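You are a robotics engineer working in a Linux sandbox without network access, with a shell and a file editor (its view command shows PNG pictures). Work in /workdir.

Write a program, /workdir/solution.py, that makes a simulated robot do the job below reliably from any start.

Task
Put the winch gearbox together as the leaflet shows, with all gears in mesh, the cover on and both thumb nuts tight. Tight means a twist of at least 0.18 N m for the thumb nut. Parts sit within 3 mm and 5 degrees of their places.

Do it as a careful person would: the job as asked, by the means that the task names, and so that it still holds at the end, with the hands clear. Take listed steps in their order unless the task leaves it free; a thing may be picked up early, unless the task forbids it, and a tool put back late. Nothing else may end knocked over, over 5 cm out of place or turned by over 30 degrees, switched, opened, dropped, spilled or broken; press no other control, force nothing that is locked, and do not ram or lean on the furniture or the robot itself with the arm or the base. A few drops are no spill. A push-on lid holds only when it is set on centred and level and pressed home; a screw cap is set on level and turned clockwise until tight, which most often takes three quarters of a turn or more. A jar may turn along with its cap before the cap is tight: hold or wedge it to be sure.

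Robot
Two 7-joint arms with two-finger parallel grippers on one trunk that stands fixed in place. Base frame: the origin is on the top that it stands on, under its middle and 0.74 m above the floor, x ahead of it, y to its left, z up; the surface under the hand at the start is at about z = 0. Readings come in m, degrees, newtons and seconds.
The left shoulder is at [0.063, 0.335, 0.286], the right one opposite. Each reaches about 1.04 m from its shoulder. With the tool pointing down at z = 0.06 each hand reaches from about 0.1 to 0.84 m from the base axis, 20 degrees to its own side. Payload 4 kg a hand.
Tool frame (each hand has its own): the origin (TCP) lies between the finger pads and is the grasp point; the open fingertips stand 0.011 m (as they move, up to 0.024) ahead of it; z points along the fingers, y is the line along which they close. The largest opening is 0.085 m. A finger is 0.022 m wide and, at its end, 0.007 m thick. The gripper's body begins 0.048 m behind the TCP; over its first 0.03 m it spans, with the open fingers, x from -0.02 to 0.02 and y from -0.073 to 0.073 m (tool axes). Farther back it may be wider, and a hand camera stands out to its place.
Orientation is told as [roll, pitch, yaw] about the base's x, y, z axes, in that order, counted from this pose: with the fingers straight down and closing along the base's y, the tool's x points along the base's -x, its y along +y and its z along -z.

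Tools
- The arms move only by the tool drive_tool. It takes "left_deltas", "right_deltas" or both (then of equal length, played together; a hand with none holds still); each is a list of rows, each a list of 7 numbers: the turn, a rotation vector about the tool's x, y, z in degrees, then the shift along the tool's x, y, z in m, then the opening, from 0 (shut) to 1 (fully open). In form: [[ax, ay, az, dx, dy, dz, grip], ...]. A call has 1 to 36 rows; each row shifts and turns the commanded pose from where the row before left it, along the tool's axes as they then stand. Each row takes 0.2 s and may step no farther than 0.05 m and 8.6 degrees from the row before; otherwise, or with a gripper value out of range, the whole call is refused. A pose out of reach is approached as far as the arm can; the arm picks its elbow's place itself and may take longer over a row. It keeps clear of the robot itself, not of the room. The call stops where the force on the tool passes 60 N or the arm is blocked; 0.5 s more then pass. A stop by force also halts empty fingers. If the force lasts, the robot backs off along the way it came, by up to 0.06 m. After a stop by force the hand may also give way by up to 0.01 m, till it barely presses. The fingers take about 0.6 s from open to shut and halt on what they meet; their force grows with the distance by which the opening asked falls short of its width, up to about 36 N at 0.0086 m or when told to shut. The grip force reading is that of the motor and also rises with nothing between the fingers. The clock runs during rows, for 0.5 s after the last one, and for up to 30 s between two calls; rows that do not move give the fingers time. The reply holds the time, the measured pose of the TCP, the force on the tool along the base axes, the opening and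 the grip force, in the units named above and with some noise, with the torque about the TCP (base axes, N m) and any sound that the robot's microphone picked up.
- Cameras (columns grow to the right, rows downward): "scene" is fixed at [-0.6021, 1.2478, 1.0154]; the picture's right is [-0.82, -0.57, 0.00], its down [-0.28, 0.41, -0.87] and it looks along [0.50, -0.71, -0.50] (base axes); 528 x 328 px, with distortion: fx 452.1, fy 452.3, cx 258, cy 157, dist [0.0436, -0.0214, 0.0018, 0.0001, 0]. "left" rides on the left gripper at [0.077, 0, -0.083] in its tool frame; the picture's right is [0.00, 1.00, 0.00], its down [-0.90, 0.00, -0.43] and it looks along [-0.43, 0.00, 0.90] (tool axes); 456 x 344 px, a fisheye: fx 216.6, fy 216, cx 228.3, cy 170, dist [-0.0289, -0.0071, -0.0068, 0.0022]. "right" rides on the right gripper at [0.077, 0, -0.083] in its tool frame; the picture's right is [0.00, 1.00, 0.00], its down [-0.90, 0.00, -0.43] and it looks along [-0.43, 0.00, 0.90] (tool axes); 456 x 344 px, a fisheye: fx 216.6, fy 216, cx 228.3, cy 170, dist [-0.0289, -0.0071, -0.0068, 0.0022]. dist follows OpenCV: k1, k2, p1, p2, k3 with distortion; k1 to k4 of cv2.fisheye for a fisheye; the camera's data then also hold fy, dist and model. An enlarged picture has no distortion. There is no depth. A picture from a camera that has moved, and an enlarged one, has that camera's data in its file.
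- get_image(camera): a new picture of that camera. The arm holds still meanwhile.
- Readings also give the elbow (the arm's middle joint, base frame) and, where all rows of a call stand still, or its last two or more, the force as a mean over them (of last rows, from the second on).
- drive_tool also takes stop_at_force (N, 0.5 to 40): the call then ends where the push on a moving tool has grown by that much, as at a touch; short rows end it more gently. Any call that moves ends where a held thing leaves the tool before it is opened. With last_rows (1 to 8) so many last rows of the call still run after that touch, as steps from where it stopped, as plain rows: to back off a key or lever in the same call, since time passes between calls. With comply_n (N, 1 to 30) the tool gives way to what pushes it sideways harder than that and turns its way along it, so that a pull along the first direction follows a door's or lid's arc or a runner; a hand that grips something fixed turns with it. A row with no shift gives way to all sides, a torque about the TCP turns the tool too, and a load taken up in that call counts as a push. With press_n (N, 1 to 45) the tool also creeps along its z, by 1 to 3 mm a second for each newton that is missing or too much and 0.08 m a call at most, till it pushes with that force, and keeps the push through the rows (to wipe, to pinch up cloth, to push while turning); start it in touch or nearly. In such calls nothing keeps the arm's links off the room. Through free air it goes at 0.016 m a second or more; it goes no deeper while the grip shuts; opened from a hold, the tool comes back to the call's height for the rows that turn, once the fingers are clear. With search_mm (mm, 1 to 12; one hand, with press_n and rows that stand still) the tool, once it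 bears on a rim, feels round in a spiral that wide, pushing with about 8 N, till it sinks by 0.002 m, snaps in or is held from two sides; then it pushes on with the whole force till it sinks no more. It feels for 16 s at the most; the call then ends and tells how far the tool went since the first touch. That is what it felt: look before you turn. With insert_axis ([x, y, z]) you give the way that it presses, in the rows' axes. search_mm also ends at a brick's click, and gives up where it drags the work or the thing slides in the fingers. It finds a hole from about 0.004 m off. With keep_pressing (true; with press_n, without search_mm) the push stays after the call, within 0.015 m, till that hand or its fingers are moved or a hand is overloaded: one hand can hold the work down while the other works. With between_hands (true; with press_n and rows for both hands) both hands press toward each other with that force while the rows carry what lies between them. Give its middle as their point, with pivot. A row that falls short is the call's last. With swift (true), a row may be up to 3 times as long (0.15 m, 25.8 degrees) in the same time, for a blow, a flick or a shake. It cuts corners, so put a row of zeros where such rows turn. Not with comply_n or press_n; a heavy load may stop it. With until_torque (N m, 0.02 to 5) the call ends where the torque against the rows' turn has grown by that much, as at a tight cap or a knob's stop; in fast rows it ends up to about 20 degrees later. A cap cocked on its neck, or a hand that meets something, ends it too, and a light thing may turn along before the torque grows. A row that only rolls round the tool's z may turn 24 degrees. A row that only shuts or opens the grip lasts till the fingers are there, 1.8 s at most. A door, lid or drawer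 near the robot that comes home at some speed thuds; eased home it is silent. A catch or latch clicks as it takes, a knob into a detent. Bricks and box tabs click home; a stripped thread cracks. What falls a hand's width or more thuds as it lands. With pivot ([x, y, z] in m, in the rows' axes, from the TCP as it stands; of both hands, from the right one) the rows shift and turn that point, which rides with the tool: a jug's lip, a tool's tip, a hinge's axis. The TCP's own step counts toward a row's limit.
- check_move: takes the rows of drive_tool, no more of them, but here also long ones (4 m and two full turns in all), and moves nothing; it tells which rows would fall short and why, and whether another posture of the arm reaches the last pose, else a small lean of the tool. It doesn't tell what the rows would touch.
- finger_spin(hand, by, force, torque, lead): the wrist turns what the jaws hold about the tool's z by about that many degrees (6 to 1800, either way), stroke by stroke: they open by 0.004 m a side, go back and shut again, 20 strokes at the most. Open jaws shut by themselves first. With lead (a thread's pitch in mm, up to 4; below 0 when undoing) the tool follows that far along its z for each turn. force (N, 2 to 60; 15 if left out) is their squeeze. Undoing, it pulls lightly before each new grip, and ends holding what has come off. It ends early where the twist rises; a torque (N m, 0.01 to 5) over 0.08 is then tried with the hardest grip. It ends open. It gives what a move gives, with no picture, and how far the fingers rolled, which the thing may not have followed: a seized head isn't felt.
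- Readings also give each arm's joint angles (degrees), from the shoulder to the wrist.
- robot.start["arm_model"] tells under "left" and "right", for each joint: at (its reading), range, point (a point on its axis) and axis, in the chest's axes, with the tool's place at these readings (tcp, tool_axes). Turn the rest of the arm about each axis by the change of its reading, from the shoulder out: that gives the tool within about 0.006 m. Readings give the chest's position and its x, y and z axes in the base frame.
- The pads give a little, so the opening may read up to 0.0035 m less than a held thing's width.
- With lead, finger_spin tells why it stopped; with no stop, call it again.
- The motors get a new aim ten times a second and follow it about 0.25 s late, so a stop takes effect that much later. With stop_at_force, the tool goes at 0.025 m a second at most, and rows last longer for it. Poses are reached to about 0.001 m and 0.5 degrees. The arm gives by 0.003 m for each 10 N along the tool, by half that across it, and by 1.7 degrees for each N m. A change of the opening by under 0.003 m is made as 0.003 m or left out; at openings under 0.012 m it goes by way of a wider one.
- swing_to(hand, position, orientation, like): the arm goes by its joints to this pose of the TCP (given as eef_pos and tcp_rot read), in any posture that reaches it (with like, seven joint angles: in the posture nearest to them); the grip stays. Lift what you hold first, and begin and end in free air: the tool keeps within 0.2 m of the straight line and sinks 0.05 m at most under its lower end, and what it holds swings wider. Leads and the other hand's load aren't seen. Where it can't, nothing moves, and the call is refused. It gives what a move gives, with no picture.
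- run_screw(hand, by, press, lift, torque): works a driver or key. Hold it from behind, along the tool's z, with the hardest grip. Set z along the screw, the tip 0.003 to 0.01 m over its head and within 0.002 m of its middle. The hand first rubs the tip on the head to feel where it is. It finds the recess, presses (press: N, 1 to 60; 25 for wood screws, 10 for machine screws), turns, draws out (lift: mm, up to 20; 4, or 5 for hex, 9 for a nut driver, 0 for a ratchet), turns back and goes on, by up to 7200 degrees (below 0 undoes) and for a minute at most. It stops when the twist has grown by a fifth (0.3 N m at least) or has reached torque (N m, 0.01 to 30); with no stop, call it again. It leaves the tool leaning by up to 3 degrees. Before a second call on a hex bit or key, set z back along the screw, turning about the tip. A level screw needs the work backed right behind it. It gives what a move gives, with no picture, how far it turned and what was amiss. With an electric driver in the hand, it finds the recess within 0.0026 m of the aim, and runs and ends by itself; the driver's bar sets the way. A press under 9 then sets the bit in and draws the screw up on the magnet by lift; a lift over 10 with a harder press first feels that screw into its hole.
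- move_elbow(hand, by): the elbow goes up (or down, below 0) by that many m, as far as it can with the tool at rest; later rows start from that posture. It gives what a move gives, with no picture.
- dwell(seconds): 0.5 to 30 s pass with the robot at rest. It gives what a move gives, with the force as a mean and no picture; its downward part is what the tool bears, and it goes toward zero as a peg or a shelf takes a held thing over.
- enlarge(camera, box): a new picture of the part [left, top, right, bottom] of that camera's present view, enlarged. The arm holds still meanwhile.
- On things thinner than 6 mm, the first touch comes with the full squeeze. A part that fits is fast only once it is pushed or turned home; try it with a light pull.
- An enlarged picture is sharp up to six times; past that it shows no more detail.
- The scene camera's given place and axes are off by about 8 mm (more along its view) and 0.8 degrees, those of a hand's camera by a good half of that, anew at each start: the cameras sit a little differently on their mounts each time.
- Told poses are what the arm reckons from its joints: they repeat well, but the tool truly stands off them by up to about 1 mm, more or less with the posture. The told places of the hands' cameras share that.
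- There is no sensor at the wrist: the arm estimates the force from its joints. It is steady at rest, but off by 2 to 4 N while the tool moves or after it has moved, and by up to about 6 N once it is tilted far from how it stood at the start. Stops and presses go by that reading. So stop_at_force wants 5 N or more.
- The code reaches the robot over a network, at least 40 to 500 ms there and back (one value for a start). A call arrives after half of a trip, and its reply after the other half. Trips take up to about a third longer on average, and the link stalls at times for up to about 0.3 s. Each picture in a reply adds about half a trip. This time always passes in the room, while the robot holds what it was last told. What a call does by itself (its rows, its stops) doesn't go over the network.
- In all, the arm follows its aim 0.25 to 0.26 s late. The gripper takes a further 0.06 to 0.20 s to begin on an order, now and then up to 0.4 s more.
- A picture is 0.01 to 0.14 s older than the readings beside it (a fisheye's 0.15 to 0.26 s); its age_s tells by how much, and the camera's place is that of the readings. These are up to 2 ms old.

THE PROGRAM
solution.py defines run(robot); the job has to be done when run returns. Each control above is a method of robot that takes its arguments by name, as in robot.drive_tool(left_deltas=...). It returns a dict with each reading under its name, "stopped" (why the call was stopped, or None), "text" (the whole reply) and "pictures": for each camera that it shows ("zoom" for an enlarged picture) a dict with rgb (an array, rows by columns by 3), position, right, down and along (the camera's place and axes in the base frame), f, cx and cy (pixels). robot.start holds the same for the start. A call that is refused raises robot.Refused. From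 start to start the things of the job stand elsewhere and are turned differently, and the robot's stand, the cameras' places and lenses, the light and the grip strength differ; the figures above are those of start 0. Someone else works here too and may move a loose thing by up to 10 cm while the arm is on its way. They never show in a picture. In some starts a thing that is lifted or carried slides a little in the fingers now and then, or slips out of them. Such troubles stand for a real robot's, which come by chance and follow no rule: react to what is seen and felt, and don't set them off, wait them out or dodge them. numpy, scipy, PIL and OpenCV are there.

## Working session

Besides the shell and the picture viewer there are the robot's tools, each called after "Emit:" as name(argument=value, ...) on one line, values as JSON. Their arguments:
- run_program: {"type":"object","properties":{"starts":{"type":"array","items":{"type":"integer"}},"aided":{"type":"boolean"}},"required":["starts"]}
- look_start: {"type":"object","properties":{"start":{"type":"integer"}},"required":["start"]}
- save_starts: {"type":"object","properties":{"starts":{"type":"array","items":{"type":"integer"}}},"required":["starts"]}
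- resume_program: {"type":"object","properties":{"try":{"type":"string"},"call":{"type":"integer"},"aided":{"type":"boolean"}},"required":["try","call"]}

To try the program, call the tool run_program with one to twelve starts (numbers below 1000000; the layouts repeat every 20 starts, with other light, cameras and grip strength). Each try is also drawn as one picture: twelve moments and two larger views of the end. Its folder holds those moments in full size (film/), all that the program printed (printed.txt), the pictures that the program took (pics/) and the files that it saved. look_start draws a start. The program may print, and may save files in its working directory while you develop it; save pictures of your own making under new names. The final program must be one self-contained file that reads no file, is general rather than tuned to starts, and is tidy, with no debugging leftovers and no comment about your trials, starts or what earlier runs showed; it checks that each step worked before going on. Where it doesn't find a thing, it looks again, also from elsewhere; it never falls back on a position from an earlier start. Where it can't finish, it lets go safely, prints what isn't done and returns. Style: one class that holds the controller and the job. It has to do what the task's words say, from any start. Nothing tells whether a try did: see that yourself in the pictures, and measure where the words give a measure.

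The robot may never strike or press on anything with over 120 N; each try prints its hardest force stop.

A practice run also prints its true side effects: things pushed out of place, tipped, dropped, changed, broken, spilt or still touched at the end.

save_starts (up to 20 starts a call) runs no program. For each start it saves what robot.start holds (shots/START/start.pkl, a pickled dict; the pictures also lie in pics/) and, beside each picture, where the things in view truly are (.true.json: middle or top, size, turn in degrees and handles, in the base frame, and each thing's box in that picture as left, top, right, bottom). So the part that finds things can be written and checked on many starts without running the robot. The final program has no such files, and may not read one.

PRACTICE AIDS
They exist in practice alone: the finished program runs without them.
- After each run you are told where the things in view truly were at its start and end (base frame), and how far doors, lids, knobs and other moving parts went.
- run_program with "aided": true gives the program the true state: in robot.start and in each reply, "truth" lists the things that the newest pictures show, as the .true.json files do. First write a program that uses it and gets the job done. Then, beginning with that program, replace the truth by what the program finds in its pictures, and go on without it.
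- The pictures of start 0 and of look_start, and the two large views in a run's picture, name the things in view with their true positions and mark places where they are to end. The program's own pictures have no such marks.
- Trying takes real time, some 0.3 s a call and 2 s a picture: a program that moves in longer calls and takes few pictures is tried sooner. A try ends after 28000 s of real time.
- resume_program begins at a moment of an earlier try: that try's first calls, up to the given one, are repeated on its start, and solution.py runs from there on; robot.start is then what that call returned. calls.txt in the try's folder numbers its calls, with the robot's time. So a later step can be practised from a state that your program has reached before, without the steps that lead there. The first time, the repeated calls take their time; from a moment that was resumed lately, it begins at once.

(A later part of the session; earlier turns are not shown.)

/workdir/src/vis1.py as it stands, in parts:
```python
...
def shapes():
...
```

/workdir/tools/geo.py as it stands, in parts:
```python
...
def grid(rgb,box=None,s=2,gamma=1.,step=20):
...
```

View /workdir/tmp/a.png

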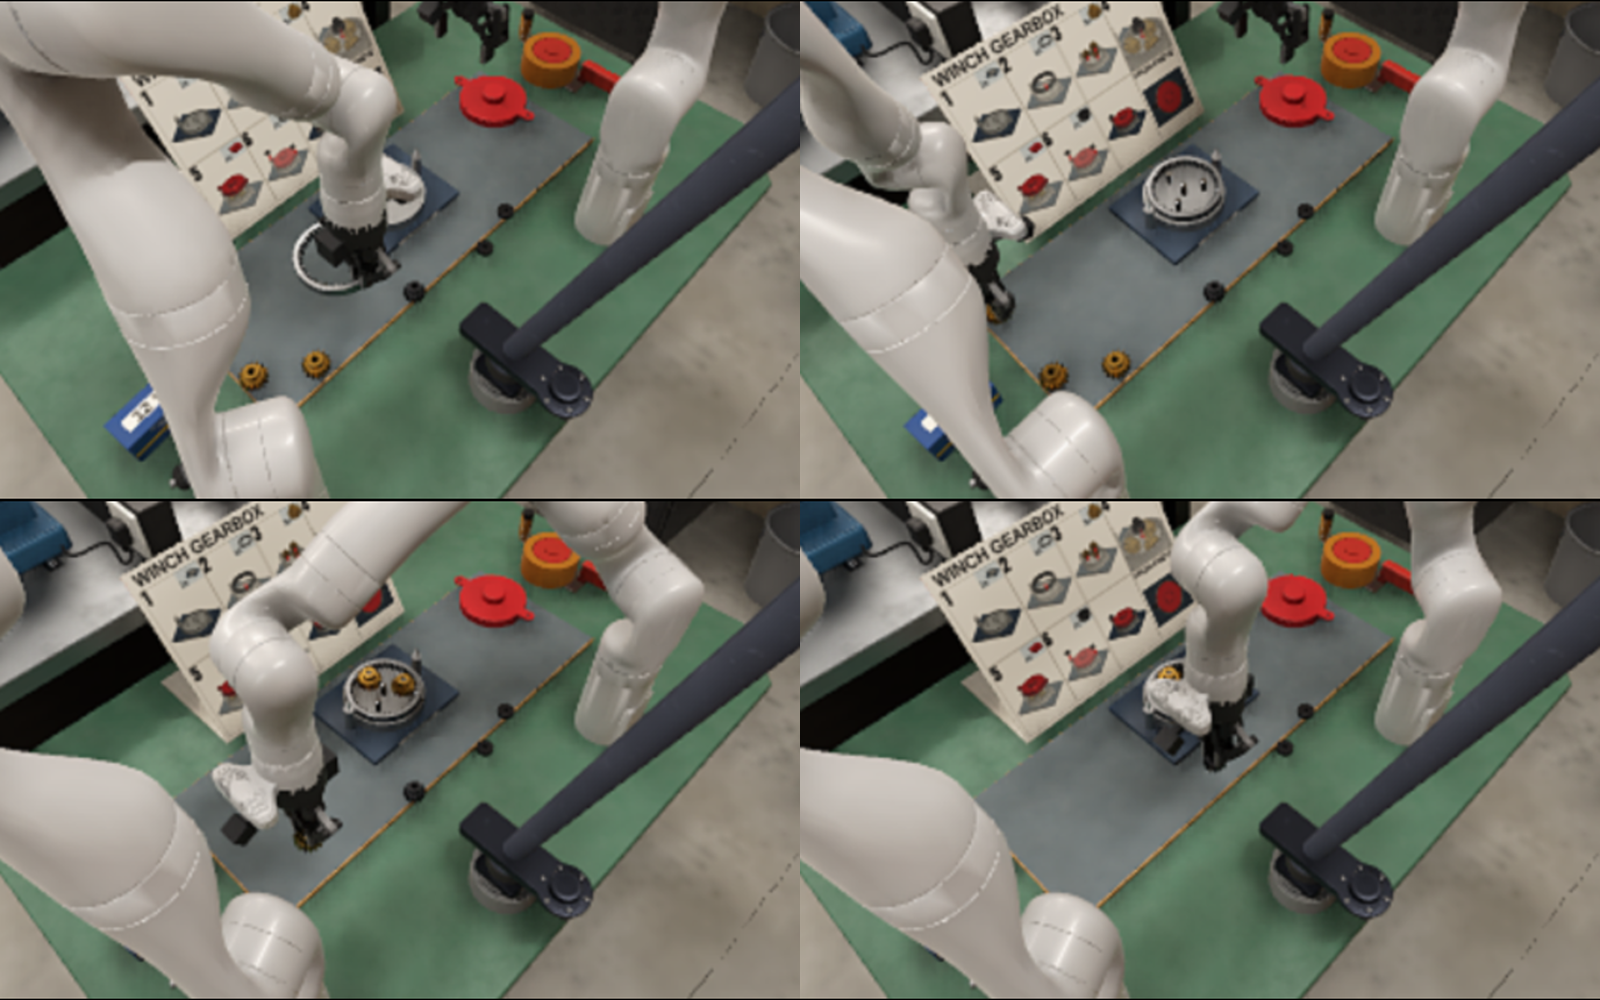

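Create /workdir/src/main.py:
```python
"""Puts the winch gearbox together with both arms, guided by the hand cameras.

Each part is known by its edges, which are fitted to enlarged pictures: on the
bench, in the hand and in the case. Poses are 4 x 4 matrices in the base frame.
Lengths are in metres and angles in radians; only the shapes are drawn up in mm.
"""
import heapq
from itertools import product
from types import SimpleNamespace as Record

import cv2
import numpy as np

MM = 1e-3
DEG = np.pi / 180
UP = np.array([0.0, 0.0, 1.0])
FLIP = np.diag([1.0, -1.0, -1.0, 1.0])
SIDE = {'left': 1, 'right': -1}
OTHER = {'left': 'right', 'right': 'left'}
OPENING = 0.085     # of the fingers, at the most
TIP = 0.023         # from the TCP to the fingertips
WRIST = 0.31        # from the TCP back to the wrist
BOARD = 0.012       # the top of the board
CARRY = 0.15        # the lowest TCP height for crossing the bench
SMALL = ('planet', 'sun', 'nut')
TILTS = (0, 14, 28, 42, 56, 72, 90, 108, 126, 144, 162, 180)
# How far a fit may shift and turn a part, along and about x, y and z.
FREE = [4 * MM] * 3 + [10 * DEG] * 3
LEVEL = [4 * MM, 4 * MM, 0, 0, 0, 5 * DEG]


def pose(place=(0, 0, 0), turn=(0, 0, 0)):
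    """A pose from a position and a rotation matrix or vector."""
    out = np.eye(4)
    out[:3, :3] = turn if np.ndim(turn) == 2 else cv2.Rodrigues(np.array(turn, float))[0]
    out[:3, 3] = place
    return out


def spin(angle):
    return pose(turn=UP * angle)


def carry(frame, points):
    return np.asarray(points) @ frame[:3, :3].T + frame[:3, 3]


def local(frame, points):
    return (np.asarray(points) - frame[:3, 3]) @ frame[:3, :3]


def unit(vectors):
    return vectors / (np.linalg.norm(vectors, axis=-1, keepdims=True) + 1e-12)


def polar(radius, angle, z=0.0):
    return np.stack(np.broadcast_arrays(radius * np.cos(angle), radius * np.sin(angle), z), -1)


def around(count):
    return np.arange(count) * 2 * np.pi / count


def wrap(angle, period=2 * np.pi):
    return (angle + period / 2) % period - period / 2


def lean(frame):
    """The level rotation vector that takes the vertical to the frame's z."""
    x, y, z = frame[:3, 2]
    return unit(np.array([-y, x, 0.0])) * np.arccos(np.clip(z, -1, 1))


def tilt(frame):
    return np.arccos(np.clip(frame[2, 2], -1, 1))


def heading(frame):
    """Where the frame's x points once its z is set upright."""
    return np.arctan2(frame[1, 0] - frame[0, 1], frame[0, 0] + frame[1, 1])


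def pointing_down(place, azimuth, leaning=(0, 0, 0)):
    """A tool pose with its camera on the side of that azimuth."""
    return pose(place, leaning) @ spin(azimuth) @ FLIP


def doubled(normals):
    """Directions at twice their angle, so that an edge counts with either sign."""
    x, y = normals.T
    return np.stack([x * x - y * y, 2 * x * y], 1).astype(np.float32)


def sample(image, pixels):
    return cv2.remap(image, pixels.astype(np.float32), None, cv2.INTER_LINEAR)


def disc(radius):
    return cv2.getStructuringElement(cv2.MORPH_ELLIPSE, (2 * round(radius) + 1,) * 2)


def draw_shape(step, solids, circles, lines=(), walls=(), grips=(), slab=None, teeth=0, phases=1):
    """A shape from its measures in mm, with the origin under its middle.

    Solids are upright tubes (x, y, inner radius, outer radius, bottom, top), and walls
    names those whose outline shows. Circles are (x, y, radius, z). A grip is (distance
    from the axis, width, bottom, top); the first one is the grip for fitting the part.
    A slab is a plate (half length, half width, top).
    """
    points, tangents, lines = [], [], list(lines)
    if slab:
        corners = np.array(slab) * [[1, 1, 1], [-1, 1, 1], [-1, -1, 1], [1, -1, 1]]
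        lines += zip(corners, np.roll(corners, 1, 0))
    for x, y, radius, z in circles:
        angles = around(max(12, int(2 * np.pi * radius / step)))
        points.append(polar(radius, angles, z) + [x, y, 0])
        tangents.append(polar(1, angles + np.pi / 2))
    for start, end in np.array(lines, float):
        count = max(2, round(np.linalg.norm(end - start) / step))
        points.append(start + np.outer((np.arange(count) + 0.5) / count, end - start))
        tangents.append(np.tile(unit(end - start), (count, 1)))
    points, solids = np.vstack(points) * MM, np.reshape(solids, (-1, 6)) * MM
    return Record(points=points, tangents=np.vstack(tangents), step=step * MM, solids=solids,
                  walls=solids[list(walls)], grips=np.array(grips) * MM, teeth=teeth, phases=phases,
                  slab=slab and np.array(slab) * MM, middle=UP * points[:, 2].max() / 2,
                  radius=np.linalg.norm(points[:, :2], axis=1).max())


def draw_flanks(teeth, r0, w0, r1, w1, z):
    return [(polar(r0, a, z) + polar(side * w0, a + np.pi / 2),
             polar(r1, a, z) + polar(side * w1, a + np.pi / 2))
            for a in around(teeth) for side in (-1, 1)]


def draw_gear(teeth, hub, root, tip):
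    return draw_shape(
        1.2, [(0, 0, 5, hub, 16, 27), (0, 0, 5, root, 0, 16), (0, 0, 5, tip - 1, 1, 15)],
        [(0, 0, hub - 0.2, 26.8), (0, 0, 5.2, 26.8), (0, 0, hub, 16),
         (0, 0, root - 0.2, 15.8), (0, 0, root - 0.2, 0.2), (0, 0, 5.3, 0.2)],
        draw_flanks(teeth, root + 0.5, 0.7, tip - 0.2, 0.35, 16)
        + draw_flanks(teeth, root + 0.5, 1.6, tip - 0.2, 0.5, 0)
        + [(polar(tip, a, 1), polar(tip, a, 15)) for a in around(teeth)],
        walls=[0], grips=[(0, 2 * hub, 16, 27), (0, 2 * tip - 0.5, 0, 16)], teeth=teeth, phases=4)


PINS = [*polar(33.75, around(3))[:, :2], (0, 0)]
STUDS = [(0, 77.5), (0, -77.5)]


def draw_shapes():
    ears = (77.5, -77.5)
    return {
        'planet': draw_gear(15, 11, 15.6, 20.5),
        'sun': draw_gear(12, 9.25, 11.9, 17),
        'nut': draw_shape(
            1.0, [(0, 0, 3.2, 13.3, 5, 15), (0, 0, 3.2, 7, 0, 5)],
            [(0, 0, 13, 14.8), (0, 0, 3.3, 14.8), (0, 0, 13, 5.2),
             (0, 0, 6.9, 0.1), (0, 0, 3.4, 0.1), (0, 0, 7, 5)],
            walls=[0, 1], grips=[(0, 26.6, 4, 15)]),
        'ring': draw_shape(
            2.0, [(0, 0, 50.5, 61.75, 0, 16)],
            [(0, 0, 61.5, 15.8), (0, 0, 55.8, 15.8), (0, 0, 61.5, 0.2)],
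            draw_flanks(42, 50.3, 0.35, 55.3, 0.7, 16), walls=[0],
            grips=[(56, 11.5, 6, 16), (-56, 11.5, 6, 16)], teeth=42, phases=4),
        'cover': draw_shape(
            2.0, [(0, 0, 0, 22, 18, 34), (0, 0, 0, 62, 0, 18)] + [(x, 0, 3.7, 10, 13, 18) for x in ears],
            [(0, 0, 21.8, 33.8), (0, 0, 22, 18), (0, 0, 61.8, 17.8), (0, 0, 61.8, 0.2)]
            + [(x, 0, radius, 18) for x in ears for radius in (3.7, 10)],
            [((side * 62, y, 18), (side * 72, y, 18)) for side in (1, -1) for y in (9, -9)],
            walls=[0, 1], grips=[(0, 44, 18, 34)], teeth=2, phases=45),
        'case': draw_shape(
            2.5, [(0, 0, 0, 68, 12, 28), (0, 0, 62.2, 68, 28, 33.7)]
            + [(*pin, 0, 4.85, 28, 53.7) for pin in PINS]
            + [(*stud, 0, *rest) for stud in STUDS for rest in ((8.05, 12, 58), (2.9, 58, 77))],
            [(0, 0, 68.2, 33.5), (0, 0, 64, 33.3), (0, 0, 62.4, 28.2)]
            + [(*pin, 3.5, 53.7) for pin in PINS] + [(*stud, 8, 58) for stud in STUDS],
            walls=range(2, 10), slab=(80, 100, 12), teeth=1, phases=90),
        'board': draw_shape(5.0, [], [], slab=(135, 370, 12)),
    }


def draw_seat(name, kind, place, z, entry):
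    """A part's place in the case; it may first touch with its bottom at the entry height."""
    return Record(name=name, kind=kind, place=np.array([*place, z]) * MM, entry=(entry - z) * MM, at=None)


class GearboxFitter:
    """The controller of both arms and the job that it does."""

    def __init__(self, robot):
        self.robot = robot
        self.now = robot.start
        self.shapes = draw_shapes()
        self.seats = ([draw_seat('ring gear', 'ring', (0, 0), 28, 34)]
                      + [draw_seat(f'planet gear {k + 1}', 'planet', PINS[k], 28, 54) for k in range(3)]
                      + [draw_seat('sun gear', 'sun', (0, 0), 28, 54), draw_seat('cover', 'cover', (0, 0), 45, 64)]
                      + [draw_seat(f'thumb nut {k + 1}', 'nut', STUDS[k], 69.5, 77) for k in range(2)])
        self.lens = robot.start['pictures']
        self.fixing = {hand: np.linalg.inv(self.tool(hand)) @ self.told(self.lens[hand]) for hand in SIDE}
        self.mount = {hand: np.eye(4) for hand in SIDE}
        self.shoulder = {hand: np.add(robot.start['arm_model'][hand]['point'][1], robot.start['chest position'])
                         for hand in SIDE}
        self.grip = {hand: 1.0 for hand in SIDE}
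        self.grid = np.stack(np.meshgrid(np.arange(200), np.arange(-230, 230), [0], indexing='ij'), -1)[:, :, 0] * 3 * MM
        self.room = np.ones(self.grid.shape[:2], np.float32)
        self.case = self.board = self.hold = None
        self.loose = []
        self.surveys = 0

    # ---------------------------------------------------------------- the job

    def work(self):
        todo = list(self.seats)
        try:
            self.prepare()
            while todo:
                self.fit_in(todo[0])
                if todo[0].kind == 'nut':
                    self.tighten(todo[0])
                todo.pop(0)
        except (RuntimeError, self.robot.Refused) as trouble:
            print(f'Stopped: {trouble}. Not done: {", ".join(seat.name for seat in todo)}.')
        self.clear_hands()

    def prepare(self):
        """Find the case, learn from it how each camera sits, and take stock."""
        for hand in SIDE:
            self.unwind(hand)
        for _ in range(3):
            views = self.overviews()
            if self.find_case(views) and all(self.calibrate(hand) for hand in SIDE) and self.find_board(views):
                self.take_stock(views)
                return
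            self.case = None
        raise RuntimeError('the gear case on its board was not found')

    def fit_in(self, seat):
        """Bring a part to its seat, and see that it sits there."""
        misses = dict.fromkeys(SIDE, 0)
        for _ in range(14):
            part = self.next_part(seat.kind)
            if not part:
                self.survey()
                continue
            hand = min(SIDE, key=lambda hand: self.effort(hand, part, seat) + 3 * misses[hand])
            self.use(hand)
            if not self.examine(hand, part) or part.kind != seat.kind:
                continue
            if not self.pick_up(hand, part):
                misses[hand] += 1
                continue
            if self.held_square():
                misses[hand] += 1
                self.insert(seat)
            if self.hold:
                self.set_down()
            elif self.seated(hand, seat):
                return
            else:
                self.survey()
        raise RuntimeError(f'the {seat.name} could not be put in')

    def next_part(self, kind):
        """The likeliest loose part of that kind, else a small thing that may yet be one."""
        likely = [part for part in self.loose
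                  if part.kind == kind or (kind in SMALL and part.kind in SMALL and not part.sure)]
        return max(likely, key=lambda part: (part.kind == kind, part.sure, part.score), default=None)

    def pick_up(self, hand, part):
        shape = self.shapes[part.kind]
        grasp = self.choose(hand, self.grasps(part), part)
        if not grasp:
            return False
        self.fingers(hand, grasp.gap)
        before = grasp.tool @ pose(-0.045 * UP)
        if not self.travel(hand, before):
            return False
        view = self.look(hand, carry(part.at, shape.middle), shape.radius + 0.015)
        at, score = self.best(part.kind, [part.at], [view], 5 * MM, [3 * MM] * 2 + [0.3 * MM, 0, 0, 2 * DEG])
        if score < 0.4:
            self.rise(hand)
            return False
        tool = pose(carry(at, shape.middle) - carry(part.at, shape.middle)) @ grasp.tool
        self.move(hand, tool @ pose(-0.025 * UP))
        self.move(hand, tool, stride=3 * MM, stop_at_force=8)
        if np.linalg.norm(self.tool(hand)[:3, 3] - tool[:3, 3]) < 3 * MM:
            self.fingers(hand, 0)
            self.hold = Record(hand=hand, kind=part.kind, grip=grasp.grip, at=np.linalg.inv(self.tool(hand)) @ at)
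        if not self.holding():
            self.let_go(hand, grasp.gap)
            return False
        self.loose.remove(part)
        self.move(hand, pose(0.02 * UP) @ self.tool(hand), stride=5 * MM)
        self.rise(hand)
        if not self.in_hand():
            self.survey()
        return bool(self.hold)

    def insert(self, seat):
        """Lower the held part into its seat and let go; keep hold of it if it will not go in."""
        hand, gap = self.hold.hand, self.hold.grip[1] + 7 * MM
        plan = self.choose(hand, [Record(cost=0, gap=gap, tool=self.setting(seat, azimuth), azimuth=azimuth)
                                  for azimuth in around(36)])
        if not plan or not self.come_over(seat, plan.azimuth):
            return
        twist = 0.0
        for attempt in range(7):
            nudge = polar(0.8 * MM * (attempt > 1), attempt * 2.4)
            for _ in range(4):
                self.move(hand, self.setting(seat, plan.azimuth, seat.entry + 5 * MM, twist), stride=0.01)
                if not (self.in_hand() and self.held_square() and self.check_case(hand, 5 * MM)):
                    self.rise(hand)
                    return
                off = self.setting(seat, plan.azimuth, 0, twist)[:2, 3] - self.tool(hand)[:2, 3]
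                if np.linalg.norm(off) < 1.2 * MM:
                    break
            self.move(hand, pose(nudge) @ self.setting(seat, plan.azimuth, seat.entry + 2 * MM, twist), stride=MM)
            goal = pose(nudge) @ self.setting(seat, plan.azimuth, -0.5 * MM, twist)
            self.move(hand, goal, stride=1.5 * MM, stop_at_force=10)
            short = self.tool(hand)[2, 3] - goal[2, 3]
            if short < 3 * MM or not self.holding():
                self.let_go(hand, gap)
                return
            if seat.kind in ('planet', 'sun') and short < 0.02:
                twist += 0.4 * 2 * np.pi / self.shapes[seat.kind].teeth
            self.move(hand, pose((seat.entry + 5 * MM - short) * UP) @ self.tool(hand), stride=3 * MM)
        self.rise(hand)

    def come_over(self, seat, azimuth):
        """Carry the held part over its seat, and look for the case anew if it has been moved."""
        hand = self.hold.hand
        for _ in range(4):
            self.use(hand)
            height = 0.088 - seat.place[2]
            arrived = self.travel(hand, self.setting(seat, azimuth, height))
            if not (self.in_hand() and self.held_square()):
                return False
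            if arrived and self.check_case(hand, 0.02):
                self.move(hand, self.setting(seat, azimuth, height))
                return True
            if arrived:
                self.use(OTHER[hand])
                self.find_case([self.overview(OTHER[hand], self.case[1, 3])])
        self.use(hand)
        return False

    def setting(self, seat, azimuth, height=0.0, twist=0.0):
        """The tool pose near that azimuth that holds the part in mesh, so high over its seat."""
        wanted = azimuth - heading(self.case) + heading(FLIP @ self.hold.at)
        if seat.kind in ('planet', 'sun', 'cover'):
            wanted += wrap(self.mesh(seat) + twist - wanted, 2 * np.pi / self.shapes[seat.kind].teeth)
        return self.case @ pose(seat.place + height * UP, wanted * UP) @ np.linalg.inv(self.hold.at)

    def mesh(self, seat):
        """The turn in the case at which a gear's teeth, or the cover's ears, go in."""
        if seat.kind == 'cover':
            return np.pi / 2
        teeth, phases = self.shapes[seat.kind].teeth, []
        for mate in self.seats[:1] if seat.kind == 'planet' else self.seats[1:4]:
            pin = (seat if seat.kind == 'planet' else mate).place
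            toward = np.arctan2(pin[1], pin[0])
            if seat.kind == 'planet':
                passed = (toward - heading(mate.at)) * self.shapes['ring'].teeth
            else:
                passed = (heading(mate.at) - toward - np.pi) * self.shapes['planet'].teeth
            phases.append(toward * teeth - passed - np.pi)
        return np.angle(np.exp(1j * np.array(phases)).sum()) / teeth

    def seated(self, hand, seat):
        """Look whether a part sits in its seat, and note how the gears stand now."""
        at = self.inspect(hand, seat)
        if at is None or abs(at[2, 3] - seat.place[2]) > 3 * MM:
            return False
        seat.at = pose(seat.place, heading(at) * UP)
        solids = self.shapes[seat.kind].solids.copy()
        solids[:, :2] = carry(seat.at, solids[:, :3] * [1, 1, 0])[:, :2]
        solids[:, 4:] += seat.place[2]
        self.shapes['case'].solids = np.vstack([self.shapes['case'].solids, solids])
        if seat.kind == 'planet':
            view = self.look(hand, carry(self.case, 0.044 * UP), 0.068)
            view.blockers.append((self.case, self.shapes['case'].solids))
            for gear in self.seats[:self.seats.index(seat)]:
                guesses = self.turned(gear.kind, self.case @ gear.at)
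                at, _ = self.best(gear.kind, guesses, [view], 0, [0.5 * MM] * 2 + [0, 0, 0, 5 * DEG])
                gear.at = pose(gear.place, (heading(at) - heading(self.case)) * UP)
        return True

    def inspect(self, hand, seat):
        """The pose in the case of a part that stands level over its seat, if one does."""
        shape, views = self.shapes[seat.kind], []
        for side in (-1, 1):
            self.look_over(hand, carry(self.case, seat.place), side * 45 * DEG, 0.17)
            if not self.check_case(hand, 0.01):
                return None
            views.append(self.look(hand, carry(self.case, seat.place + shape.middle), shape.radius + 0.012))
            views[-1].blockers.append((self.case, self.shapes['case'].solids))
        guesses = self.turned(seat.kind, self.case @ pose(seat.place))
        at, score = self.best(seat.kind, guesses, views, (2 * MM, 8 * MM), [2 * MM] * 3 + [2 * DEG] * 2 + [5 * DEG])
        at = np.linalg.inv(self.case) @ at
        askew = seat.kind == 'cover' and abs(wrap(heading(at) - np.pi / 2, np.pi)) > 3 * DEG
        if score < 0.4 or askew or tilt(at) > 5 * DEG or np.linalg.norm(at[:2, 3] - seat.place[:2]) > 2.5 * MM:
            return None
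        return at

    def set_down(self):
        """Stand the held part on a free patch of the board, as upright as the arm can."""
        hand, taken = self.hold.hand, []
        for _ in range(4):
            gap = self.hold.grip[1] + 0.012
            plan = self.choose(hand, self.standings(gap, taken))
            if not plan:
                break
            arrived = self.travel(hand, pose(0.035 * UP) @ plan.tool)
            if not self.in_hand():
                self.survey()
                return
            if arrived:
                at = self.tool(hand) @ self.hold.at
                goal = pose((BOARD + plan.drop - self.lowest(self.hold.kind, at)) * UP) @ self.tool(hand)
                self.move(hand, goal, stride=2 * MM, stop_at_force=8)
                if self.tool(hand)[2, 3] - goal[2, 3] < 5 * MM:
                    at = self.tool(hand) @ self.hold.at
                    self.loose.append(Record(kind=self.hold.kind, at=at, score=1.0, sure=True))
                    self.let_go(hand, gap)
                    return
                taken.append(at[:3, 3])
                self.rise(hand)
        raise RuntimeError('there is no free place to set a part down')

    def tighten(self, seat):
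        """Spin a thumb nut down its stud, stroke by stroke, until it is tight on the cover."""
        place = carry(self.case, seat.place)
        hand = min(SIDE, key=lambda hand: abs(np.linalg.norm(place[:2] - self.shoulder[hand][:2]) - 0.43))
        _, width, low, _ = self.shapes['nut'].grips[0]
        wide, shut, tight = width + 9 * MM, width - 3 * MM, False
        self.use(hand)
        for _ in range(4):
            at = self.inspect(hand, seat)
            if at is None:
                self.survey()
                continue
            if tight and at[2, 3] < seat.place[2] - 4 * MM:
                return
            place = carry(self.case, at[:3, 3]) + (low + 2.5 * MM + TIP) * UP
            start = pointing_down(place, self.bearing(hand, pose(place)) + 120 * DEG)
            self.fingers(hand, wide)
            self.travel(hand, pose(0.02 * UP) @ start)
            self.move(hand, start, stride=2 * MM, stop_at_force=8)
            if self.tool(hand)[2, 3] - place[2] < 3 * MM:
                tight = self.run_nut(hand, start, wide, shut)
            self.let_go(hand, wide)
        raise RuntimeError(f'the {seat.name} did not come tight')

    def run_nut(self, hand, start, wide, shut):
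        """Turn the nut between the fingers clockwise; whether it then bore the full twist."""
        lead, rows, floor = 1 * MM, 10, carry(self.case, 0.063 * UP)[2] + 6 * MM + TIP
        for _ in range(13):
            self.fingers(hand, shut)
            sink = min(lead * 24 / 360, max(start[2, 3] - floor, 0) / rows)
            self.drive(hand, [[0, 0, 24, 0, 0, sink]] * rows, until_torque=0.25)
            stop = self.now['stopped'] or ''
            turned = (heading(start @ FLIP) - heading(self.tool(hand) @ FLIP) + 0.5) % (2 * np.pi) - 0.5
            self.grip[hand] = wide / OPENING
            self.drive(hand, [[0] * 6] + [[0, 0, -turned / DEG / rows, 0, 0, 0]] * rows)
            start = pose(-sink * rows * UP) @ start
            self.move(hand, start)
            if 'torque' in stop:
                break
        for _ in range(3):
            self.now = self.robot.finger_spin(hand=hand, by=60, lead=lead / MM, torque=0.3)
            if 'rose to the torque' in (self.now['stopped'] or ''):
                return True
        return False

    def clear_hands(self):
        try:
            if self.hold:
                self.set_down()
        except (RuntimeError, self.robot.Refused):
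            self.move(self.hold.hand, pose(-0.3 * UP) @ self.tool(self.hold.hand), stride=4 * MM, stop_at_force=6)
            self.let_go(self.hold.hand, self.hold.grip[1] + 0.012)
        for hand in SIDE:
            self.park(hand)

    # ---------------------------------------------------------------- finding things

    def overviews(self):
        """Both halves of the bench from above, each time from a slightly different place."""
        spread = 0.26 + 0.05 * np.sin(2.0 * self.surveys)
        self.surveys += 1
        for hand in SIDE:
            self.park(hand)
        return [self.overview(hand, SIDE[hand] * spread) for hand in SIDE]

    def overview(self, hand, y):
        self.travel(hand, pointing_down((0.31, y, 0.45), 0))
        tiles = [self.picture(hand, (x, y + aside, 0), 0.145)
                 for aside in (-0.1, 0.1, -0.3, 0.3) for x in (0.17, 0.42)]
        self.park(hand)
        return self.mosaic(hand, tiles, y)

    def survey(self):
        views = self.overviews()
        self.find_case(views)
        self.take_stock(views)

    def find_case(self, views):
        if self.case is None:
            guesses = self.turned('case', np.eye(4))
        else:
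            guesses = [spin(heading(self.case) + angle * DEG) for angle in range(-60, 61, 4)]
        found = [self.best('case', [pose((*spot[:2], BOARD)) @ guess for guess in guesses], [view], 0.02, LEVEL)
                 for view in views for spot in self.circles(view, 0.068, 0.045)]
        at, score = max(found, key=lambda one: one[1])
        if score > 0.35:
            self.case = at
        return score > 0.35

    def check_case(self, hand, span):
        """Measure the case with this hand's camera; whether it is still about where it was."""
        view = self.look(hand, carry(self.case, 0.03 * UP), 0.12)
        if self.hold:
            view.blockers.append((self.tool(hand) @ self.hold.at, self.shapes[self.hold.kind].solids))
        at, score = self.best('case', [self.case @ spin(a * DEG) for a in (-3, 0, 3)], [view], span, LEVEL)
        if score > 0.45:
            self.case = at
        return score > 0.45

    def calibrate(self, hand):
        """Fit the camera's seat on its mount to views of the case from several sides."""
        self.use(hand)
        middle, views = carry(self.case, 0.03 * UP), []
        for swing, z, out in ((-70, 0.22, 0), (0, 0.17, -0.03), (70, 0.22, 0), (60, 0.28, 0.11)):
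            self.look_over(hand, middle, SIDE[hand] * swing * DEG, z, out)
            views.append(self.look(hand, middle, 0.125))
        guesses = [self.case @ spin(angle * DEG) for angle in (-3, 0, 3, 177, 180, 183)]
        slack = [5 * MM] * 3 + [DEG, DEG, 3 * DEG]
        alone = [self.best('case', guesses, [view], (0.025, 0.015), slack)[0] for view in views]
        at = pose((*alone[1][:2, 3], BOARD), heading(alone[1]) * UP)
        alone = [one @ spin(np.pi * (one[:3, 0] @ at[:3, 0] < 0)) for one in alone]
        matches = [self.match('case', one, view, MM) for one, view in zip(alone, views)]
        slack = [0.02, 0.02, 0, 0, 0, 2 * DEG, 5 * MM, 5 * MM, 8 * MM] + [0.6 * DEG] * 3
        for reach in (0.02, 0.005, 0.002):
            at = self.adjust(at, views, matches, reach, slack, np.zeros(12))
        at = self.fit('case', at, views, slack)
        if min(self.score('case', at, [view]) for view in views) < 0.5:
            self.mount[hand] = np.eye(4)
            return False
        self.case = at
        return True

    def find_board(self, views):
        guesses = [pose(-BOARD * UP) @ self.case @ spin(angle * DEG) for angle in range(-8, 9)]
        self.board, score = self.best('board', guesses, views, 0.15, LEVEL)
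        return score > 0.3

    def take_stock(self, views):
        """List the loose parts, and map what else stands on the bench."""
        self.loose = []
        for kind in {seat.kind for seat in self.seats if seat.at is None} - set(SMALL):
            found = [self.recognise(kind, [view], spot, (0,), (0.012, 0.012))
                     for view in views for spot in self.circles(view, 0.0617, 0.025)]
            at, score = max(found, key=lambda one: one[1])
            if score > 0.3:
                self.loose.append(Record(kind=kind, at=at, score=score, sure=False))
        bare = np.any([self.bare_floor(view) for view in views], 0)
        for kind, at in [('case', self.case)] + [(part.kind, part.at) for part in self.loose]:
            bare |= self.footprint(kind, at)
        found = []
        for view in views:
            for spot in self.tangles(view):
                if sample(bare.astype(np.float32), self.cells(spot + polar(0.033, around(24)))[None]).mean() > 0.45:
                    at_case = self.distance('case', local(self.case, [spot]))[0] < 0
                    point = self.on_plane(view, self.project(view, spot)[0], 0.05) if at_case else spot
                    fits = {kind: self.recognise(kind, [view], point, (0, 28), 0.01) for kind in SMALL}
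                    kind = max(fits, key=lambda kind: fits[kind][1])
                    found.append(Record(kind=kind, at=fits[kind][0], score=fits[kind][1], sure=False))
        known = [carry(self.case @ seat.at, self.shapes[seat.kind].middle)
                 for seat in self.seats if seat.at is not None and seat.kind in SMALL]
        for part in sorted(found, key=lambda part: -part.score):
            middle = carry(part.at, self.shapes[part.kind].middle)
            if part.score > 0.25 and all(np.linalg.norm((middle - other)[:2]) > 0.02 for other in known):
                known.append(middle)
                self.loose.append(part)
                bare |= self.footprint(part.kind, part.at)
        clutter = cv2.morphologyEx(np.uint8(~bare), cv2.MORPH_OPEN, disc(2))
        outside, inside = (cv2.distanceTransform(mask, cv2.DIST_L2, 3) for mask in (1 - clutter, clutter))
        self.room = (outside - inside) * 3 * MM

    def bare_floor(self, view):
        """Which cells of the bench show the colour of the mat or, on the board, that of the board."""
        pixels, _ = self.project(view, self.grid)
        colour = cv2.blur(sample(view.image, pixels), (2, 2))
        seen = colour.min(2) > 2.9
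        shade = colour.mean(2)
        tint = colour - shade[..., None]
        out = self.distance('board', local(self.board, self.grid.reshape(-1, 3) - UP)).reshape(seen.shape)
        bare = np.zeros_like(seen)
        for swatch, where in (((out > 0.02) & (out < 0.1), out > -0.012), (out < -0.01, out < 0.015)):
            if (swatch & seen).any():
                off = np.linalg.norm(tint - np.median(tint[swatch & seen], 0), axis=2)
                bare |= where & seen & (off < 0.1) & (np.abs(shade - np.median(shade[swatch & seen])) < 0.8)
        return bare

    def footprint(self, kind, at):
        """The cells that a thing covers, or may seem to cover when seen aslant."""
        points = local(at, (self.grid + at[2, 3] * UP + 0.01 * UP).reshape(-1, 3))
        margin = 0.02 if kind == 'case' else 0.01
        return self.distance(kind, points).reshape(self.grid.shape[:2]) < margin

    def circles(self, view, radius, z):
        """Where a view from above shows circles of about that radius."""
        field = cv2.GaussianBlur(cv2.pyrDown(view.field), (0, 0), 1.2)
        size = radius * view.f / (self.camera(view)[2, 3] - z) / 2
        kernel = np.zeros((2 * round(size) + 3,) * 2 + (2,), np.float32)
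        rim = polar(1, around(200))[:, :2]
        kernel[tuple(np.round(size * rim[:, ::-1] + len(kernel) // 2).astype(int).T)] = doubled(rim)
        strength = sum(cv2.filter2D(field[..., k], -1, kernel[..., k], borderType=cv2.BORDER_CONSTANT) for k in (0, 1))
        return self.peaks(view, strength, 4, 25, 0, z)

    def tangles(self, view):
        """Where a view from above shows a small knot of edges in all directions."""
        field = cv2.pyrDown(view.field)
        spread = cv2.GaussianBlur(np.linalg.norm(field, axis=2), (0, 0), 6.5)
        strength = spread - np.linalg.norm(cv2.GaussianBlur(field, (0, 0), 6.5), axis=2)
        strength[strength < cv2.dilate(strength, disc(6))] = 0
        return self.peaks(view, strength, 60, 12, np.median(spread) + 0.03, 0.02)

    def peaks(self, view, strength, count, spacing, least, z):
        spots = []
        for _ in range(count):
            _, value, _, pixel = cv2.minMaxLoc(strength)
            if value > least:
                cv2.circle(strength, pixel, spacing, -1, -1)
                spots.append(self.on_plane(view, 2 * np.array(pixel), z))
        return spots

    def examine(self, hand, part):
        """Look at a loose part from two sides, to learn what it is and how it lies."""
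        middle, views = carry(part.at, self.shapes[part.kind].middle), []
        for side in (-1, 1):
            self.look_over(hand, middle, side * 50 * DEG, 0.23, 0.02)
            views.append(self.look(hand, middle, self.shapes[part.kind].radius + 0.028))
        kinds, tilts = (SMALL, TILTS) if part.kind in SMALL else ([part.kind], (0, 7, 14, 21))
        fits = {kind: self.recognise(kind, views, middle, tilts, (0.016, 0.016)) for kind in kinds}
        kind = max(fits, key=lambda kind: fits[kind][1])
        at, score = fits[kind]
        if score < 0.45:
            self.loose.remove(part)
            return False
        if tilt(at) < 5 * DEG:
            z = min((0, BOARD), key=lambda z: abs(z - at[2, 3]))
            if abs(z - at[2, 3]) < 3 * MM:
                at = self.fit(kind, pose((*at[:2, 3], z), heading(at) * UP), views, LEVEL)
        part.kind, part.at, part.score, part.sure = kind, at, score, True
        return True

    def holding(self):
        """Whether the fingers are still kept apart by the part."""
        if self.hold and not -5 * MM < self.now[self.hold.hand + '_finger_gap'] - self.hold.grip[1] < 3 * MM:
            self.hold = None
        return bool(self.hold)

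    def in_hand(self):
        """Measure how the part sits in the fingers; whether it is still there."""
        if not self.holding():
            return False
        hold, shape = self.hold, self.shapes[self.hold.kind]
        tool = self.tool(hold.hand)
        at = tool @ hold.at
        views = [self.look(hold.hand, carry(at, shape.middle), shape.radius + 0.01)]
        views += [self.look(hold.hand, carry(at, (x, y, top)), 0.022) for x, y, *_, top in shape.solids if x]
        pads = tool @ pose((TIP - 5 * MM) * UP)
        slack = [4 * MM, MM, 2 * MM, 2 * DEG, 5 * DEG, 5 * DEG]
        found, score = self.best(hold.kind, [at], views, 3 * MM, slack, pads)
        swings = [pads @ pose(turn=(0, angle * DEG, 0)) @ np.linalg.inv(pads) @ at for angle in range(-40, 41, 10)]
        guesses = [guess for swung in swings for guess in self.turned(hold.kind, swung)]
        if score < 0.6:
            other, better = self.best(hold.kind, guesses, views, (0.01, 0.008), slack, pads)
            found, score = (other, better) if better > score else (found, score)
        if not self.holding():
            return False
        if score > 0.35:
            hold.at = np.linalg.inv(tool) @ found
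        return True

    def held_square(self):
        """Whether the part is held by its proper grip, along the fingers."""
        proper = self.hold.grip[1] == self.shapes[self.hold.kind].grips[0][1]
        return proper and tilt(FLIP @ self.hold.at) < 15 * DEG

    # ---------------------------------------------------------------- pictures

    @staticmethod
    def told(picture):
        u, _, vt = np.linalg.svd(np.stack([picture['right'], picture['down'], picture['along']], 1))
        return pose(picture['position'], u @ vt)

    def picture(self, hand, middle, radius):
        """An enlarged picture of a round patch."""
        lens, camera = self.lens[hand], self.tool(hand) @ self.fixing[hand] @ self.mount[hand]
        rays = unit(local(camera, middle + polar(radius, around(16))))
        angle = np.arccos(rays[:, 2:])
        bent = angle * np.polyval([*lens['dist'][::-1], 1], np.minimum(angle, 1.3) ** 2)
        pixels = unit(rays[:, :2]) * bent * [lens['f'], lens['fy']] + [lens['cx'], lens['cy']]
        size = np.array(lens['rgb'].shape[1::-1])
        low = np.clip(pixels.min(0), 0, size - 24)
        high = np.clip(pixels.max(0), low + 24, size)
        self.now = {**self.now, **self.robot.enlarge(camera=hand, box=[int(edge) for edge in (*low, *high)])}
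        return self.now['pictures']['zoom']

    def look(self, hand, middle, radius):
        picture = self.picture(hand, middle, radius)
        view = self.view(hand, self.told(picture), np.log(picture['rgb'].astype(np.float32) + 20),
                         picture['f'], (picture['cx'], picture['cy']))
        half = self.now[hand + '_finger_gap'] / 2
        fingers = [(x, side * (half + out), 0, radius, -0.08, z) for side in (-1, 1) for x in (-0.007, 0, 0.007)
                   for out, radius, z in ((0.004, 0.0055, TIP), (0.012, 0.009, -0.005), (0.022, 0.013, -0.025))]
        view.blockers.append((self.tool(hand), np.array(fingers)))
        return view

    def look_over(self, hand, point, swing, z, out=0.0):
        """Bring the camera over a point, on the side that lies so far round from straight out."""
        azimuth = self.bearing(hand, pose(point)) + swing
        place = np.array([*point[:2], z]) + polar(out, azimuth)
        place[0] = max(place[0], 0.2)
        tools = [pointing_down(place + rise * UP, azimuth) for rise in np.arange(0, 0.2, 0.02)]
        clear = [tool for tool in tools if self.clear_aloft(hand, tool)]
        self.travel(hand, (clear or tools[-1:])[0])

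    def mosaic(self, hand, tiles, y, size=0.7 * MM):
        """Join enlarged pictures taken from one place into a view straight down."""
        told = self.told(tiles[0])
        down = pointing_down(told[:3, 3], -np.pi / 2)
        f, centre = told[2, 3] / size, np.array([y + 0.43 - told[1, 3], 0.58 - told[0, 3]]) / size
        extent = (round(0.86 / size), round(0.55 / size))
        total = np.zeros((*extent[::-1], 4), np.float32)
        for tile in tiles:
            lens = np.array([[tile['f'], 0, tile['cx']], [0, tile['f'], tile['cy']], [0, 0, 1]])
            warp = (np.array([[f, 0, centre[0]], [0, f, centre[1]], [0, 0, 1]])
                    @ down[:3, :3].T @ self.told(tile)[:3, :3] @ np.linalg.inv(lens))
            fades = [np.minimum(np.arange(n), np.arange(n)[::-1]).clip(0, 40) / 40 for n in tile['rgb'].shape[:2]]
            weight = np.outer(*fades)[..., None].astype(np.float32) ** 2
            image = np.log(tile['rgb'].astype(np.float32) + 20)
            patch = cv2.warpPerspective(np.dstack([image * weight, weight]), warp, extent)
            shared = (patch[::4, ::4, 3] > 0.1) & (total[::4, ::4, 3] > 0.1)
            if shared.any():
                old, new = total[::4, ::4][shared], patch[::4, ::4][shared]
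                patch[..., :3] += np.median(old[:, :3] / old[:, 3:] - new[:, :3] / new[:, 3:], 0) * patch[..., 3:]
            total += patch
        view = self.view(hand, told, total[..., :3] / (total[..., 3:] + 1e-9), f, centre)
        view.swivel = np.linalg.inv(told) @ down
        rim = cv2.dilate(np.uint8(total[..., 3] < 1e-4), disc(5)) > 0
        view.field[rim] = view.tensor[rim] = 0
        return view

    @staticmethod
    def view(hand, told, image, f, centre):
        """A picture, in logarithms of its colours, with the strength and direction of its edges."""
        soft = cv2.GaussianBlur(image, (0, 0), 0.8)
        gx, gy = cv2.Sobel(soft, cv2.CV_32F, 1, 0), cv2.Sobel(soft, cv2.CV_32F, 0, 1)
        xx, yy, xy = (np.einsum('ijk,ijk->ij', a, b) for a, b in ((gx, gx), (gy, gy), (gx, gy)))
        grain = max(8 * float(np.median((xx + yy)[::3, ::3])), 0.02)
        return Record(hand=hand, told=told, swivel=np.eye(4), f=f, centre=np.array(centre, float), image=image,
                      grain=grain, tensor=cv2.merge([xx, 2 * xy, yy]), blockers=[], coarse={},
                      field=cv2.merge([xx - yy, 2 * xy]) / (xx + yy + grain)[..., None])

    def camera(self, view):
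        return view.told @ self.mount[view.hand] @ view.swivel

    def project(self, view, points):
        seen = local(self.camera(view), points)
        return view.centre + view.f * seen[..., :2] / seen[..., 2:], seen[..., 2]

    @staticmethod
    def rays(view, pixels):
        """The lines of sight of pixels, in the axes of the camera on its mount."""
        flat = (pixels - view.centre) / view.f
        return np.concatenate([flat, np.ones_like(flat[..., :1])], -1) @ view.swivel[:3, :3].T

    def on_plane(self, view, pixel, z):
        camera = view.told @ self.mount[view.hand]
        ray = camera[:3, :3] @ self.rays(view, pixel)
        return camera[:3, 3] + ray * (z - camera[2, 3]) / ray[2]

    # ---------------------------------------------------------------- fitting shapes to pictures

    @staticmethod
    def hidden(points, eye, solids, inset=0.4 * MM):
        """Which points have one of the tubes between them and the eye."""
        x, y, inner, outer, bottom, top = solids.T[:, :, None]
        dx, dy, dz = (eye - points).T
        a, b = ((z - points[:, 2]) / (dz + 1e-9) for z in (bottom + inset, top - inset))
        first, last = np.maximum(np.minimum(a, b), 0), np.minimum(np.maximum(a, b), 1)
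        ox, oy = points[:, 0] - x, points[:, 1] - y
        nearest = np.clip(-(ox * dx + oy * dy) / (dx * dx + dy * dy + 1e-12), first, last)
        least, one, two = ((ox + t * dx) ** 2 + (oy + t * dy) ** 2 for t in (nearest, first, last))
        through = (np.maximum(one, two) < (inner + inset) ** 2) & (inner > 0)
        return ((first < last) & (least < (outer - inset) ** 2) & ~through).any(0)

    def edges(self, kind, at, view, blocked=True):
        """A shape's edges as a view would show them: points, pixels, normals and depths."""
        shape, eye = self.shapes[kind], self.camera(view)[:3, 3]
        seen_from = local(at, eye)
        points, tangents = [shape.points], [shape.tangents]
        for x, y, _, radius, bottom, top in shape.walls:
            dx, dy = seen_from[0] - x, seen_from[1] - y
            if np.hypot(dx, dy) > radius + 0.15 * abs(seen_from[2]):
                angles = np.arctan2(dy, dx) + np.array([[-1], [1]]) * np.arccos(radius / np.hypot(dx, dy))
                outline = polar(radius, angles, np.arange(bottom + shape.step / 2, top, shape.step)).reshape(-1, 3)
                points.append(outline + [x, y, 0])
                tangents.append(np.broadcast_to(UP, outline.shape))
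        points, tangents = np.vstack(points), np.vstack(tangents)
        keep = ~self.hidden(points, seen_from, shape.solids)
        points, placed = points[keep], carry(at, points[keep])
        pixels, depth = self.project(view, placed)
        along = self.project(view, carry(at, points + tangents[keep] * MM))[0] - pixels
        keep = ((depth > 0.02) & (pixels > 3).all(1) & (pixels < np.array(view.field.shape[1::-1]) - 4).all(1)
                & (np.linalg.norm(along, axis=1) * depth / view.f > 0.3 * MM))
        for frame, solids in view.blockers if blocked else ():
            keep &= ~self.hidden(local(frame, placed), local(frame, eye), solids)
        return points[keep], pixels[keep], unit(along[keep])[:, ::-1] * [1, -1], depth[keep]

    def score(self, kind, at, views):
        """How well the pictures' edges run along those of a shape, from 0 to 1."""
        total, count = 0.0, 0.1 * len(self.shapes[kind].points) * len(views)
        seen = 0
        for view in views:
            _, pixels, normals, _ = self.edges(kind, at, view)
            if len(pixels):
                total += (sample(view.field, pixels[None])[0] * doubled(normals)).sum()
                seen += len(pixels)
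        return float(total / max(seen, count))

    def match(self, kind, at, view, reach):
        """For points on a shape's edges, the planes of sight through the nearest edges in a view."""
        points, pixels, normals, depth = self.edges(kind, at, view)
        if len(points) == 0:
            return points, points, depth, depth
        size = np.median(depth) / view.f
        span = max(reach / size, 1.5)
        steps = np.arange(-int(span) - 2, int(span) + 3)
        xx, xy, yy = sample(view.tensor, pixels[:, None] + normals[:, None] * steps[:, None]).transpose(2, 0, 1)
        nx, ny = normals.T[:, :, None]
        across = np.maximum(xx * nx * nx + xy * nx * ny + yy * ny * ny, 0)
        slope = np.sqrt(across)
        clean = np.maximum(2 * across - xx - yy, 0) / (xx + yy + view.grain)
        before, here, after = slope[:, :-2], slope[:, 1:-1], slope[:, 2:]
        weight = clean[:, 1:-1] * (here >= before) * (here > after)
        pick = np.arange(len(points)), (weight * np.sqrt(here) * np.exp(-(steps[1:-1] / span) ** 2)).argmax(1)
        between = 0.5 * (before - after)[pick] / ((before - 2 * here + after)[pick] - 1e-9)
        found = pixels + normals * (steps[1:-1][pick[1]] + between.clip(-0.5, 0.5))[:, None]
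        planes = unit(np.cross(self.rays(view, found), self.rays(view, found + normals[:, ::-1] * [1, -1])))
        return points, planes, weight[pick], np.full(len(points), max(size, 0.2 * MM))

    def adjust(self, at, views, matches, reach, slack, moved, pivot=None):
        """One robust step of a pose toward its matches; a slack of twelve moves the mount too."""
        slack = np.pad(slack, (0, 12 - len(slack)))
        pivot = pose(at[:3, 3]) if pivot is None else pivot
        rows, errors = [], []
        for view, (points, planes, _, _) in zip(views, matches):
            camera = view.told @ self.mount[view.hand]
            seen, about = local(camera, carry(at, points)), local(pivot, carry(at, points))
            normals = planes @ camera[:3, :3].T @ pivot[:3, :3]
            rows.append(np.hstack([normals, np.cross(about, normals), -planes, np.cross(planes, seen)]))
            errors.append((planes * seen).sum(1))
        rows, errors = np.vstack(rows) * slack, np.concatenate(errors)
        weights, sizes = (np.concatenate([match[k] for match in matches]) for k in (2, 3))
        step = np.zeros(12)
        for _ in range(4):
            misfit = (errors + rows @ step) / np.maximum(0.4 * reach, 0.6 * sizes)
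            weighted = rows.T * (0.3 * weights / (1 + misfit ** 2) / sizes ** 2)
            step = -np.linalg.solve(weighted @ rows + np.eye(12), weighted @ errors + moved)
        moved += step
        step *= slack
        self.mount[views[0].hand] = self.mount[views[0].hand] @ pose(step[6:9], step[9:])
        return pivot @ pose(step[:3], step[3:6]) @ np.linalg.inv(pivot) @ at

    def fit(self, kind, at, views, slack, pivot=None):
        moved = np.zeros(12)
        for reach in np.geomspace(1.6 * self.shapes[kind].step, 0.5 * MM, 6):
            matches = [self.match(kind, at, view, reach) for view in views]
            at = self.adjust(at, views, matches, reach, slack, moved, pivot)
        return at

    def search(self, kind, guesses, views, span, keep):
        """The best of some guesses near one place, each slid about by a span (level, upright)."""
        step, middle = self.shapes[kind].step, carry(guesses[0], self.shapes[kind].middle)
        wide, high = (np.arange(-round(reach / step), round(reach / step) + 1) * step for reach in np.append(span, 0)[:2])
        shifts = np.stack(np.meshgrid(wide, wide, high[::2] if len(high) % 4 == 1 else high[1::2], indexing='ij'), -1)
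        shifts = shifts.reshape(len(wide), -1, 3)
        totals, counts = np.zeros((len(guesses), *shifts.shape[:2])), np.ones(len(guesses))
        for view in views:
            centre, depth = self.project(view, middle)
            zoom = min(round(max(depth, 0.05) / view.f / step, 2), 1.0)
            if zoom not in view.coarse:
                small = cv2.resize(view.field, None, fx=zoom, fy=zoom, interpolation=cv2.INTER_AREA)
                view.coarse[zoom] = cv2.GaussianBlur(small, (0, 0), 0.6)
            slides = (self.project(view, middle + shifts)[0] - centre) * zoom
            half = min(int(np.abs(slides).max()) + 1, 50)
            padded = np.pad(view.coarse[zoom], ((half, half + 1), (half, half + 1), (0, 0)))
            windows = np.lib.stride_tricks.sliding_window_view(padded, (2 * half + 1, 2 * half + 1, 2))[:, :, 0]
            for k, at in enumerate(guesses):
                _, pixels, normals, _ = self.edges(kind, at, view, blocked=len(guesses) < 10)
                x, y = ((pixels + 0.5) * zoom).astype(int).T
                agreement = (windows[y, x].reshape(len(x), (2 * half + 1) ** 2, 2) @ doubled(normals)[:, :, None]).sum(0)
                totals[k] += sample(agreement.reshape(2 * half + 1, -1), slides + half)
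                counts[k] += len(x)
        totals = totals.reshape(len(guesses), -1)
        order = np.argsort(-totals.max(1) / np.sqrt(counts))[:keep]
        return [pose(shifts.reshape(-1, 3)[totals[k].argmax()]) @ guesses[k] for k in order]

    def best(self, kind, guesses, views, span, slack, pivot=None):
        """The pose that fits best, starting from some guesses, with its score."""
        fits = [self.fit(kind, at, views, slack, pivot) for at in self.search(kind, guesses, views, span, 4)]
        return max(((at, self.score(kind, at, views)) for at in fits), key=lambda one: one[1])

    def turned(self, kind, at):
        """A pose in all turns about its axis that look different."""
        shape = self.shapes[kind]
        return [at @ spin(angle / max(shape.teeth, 1)) for angle in around(shape.phases)]

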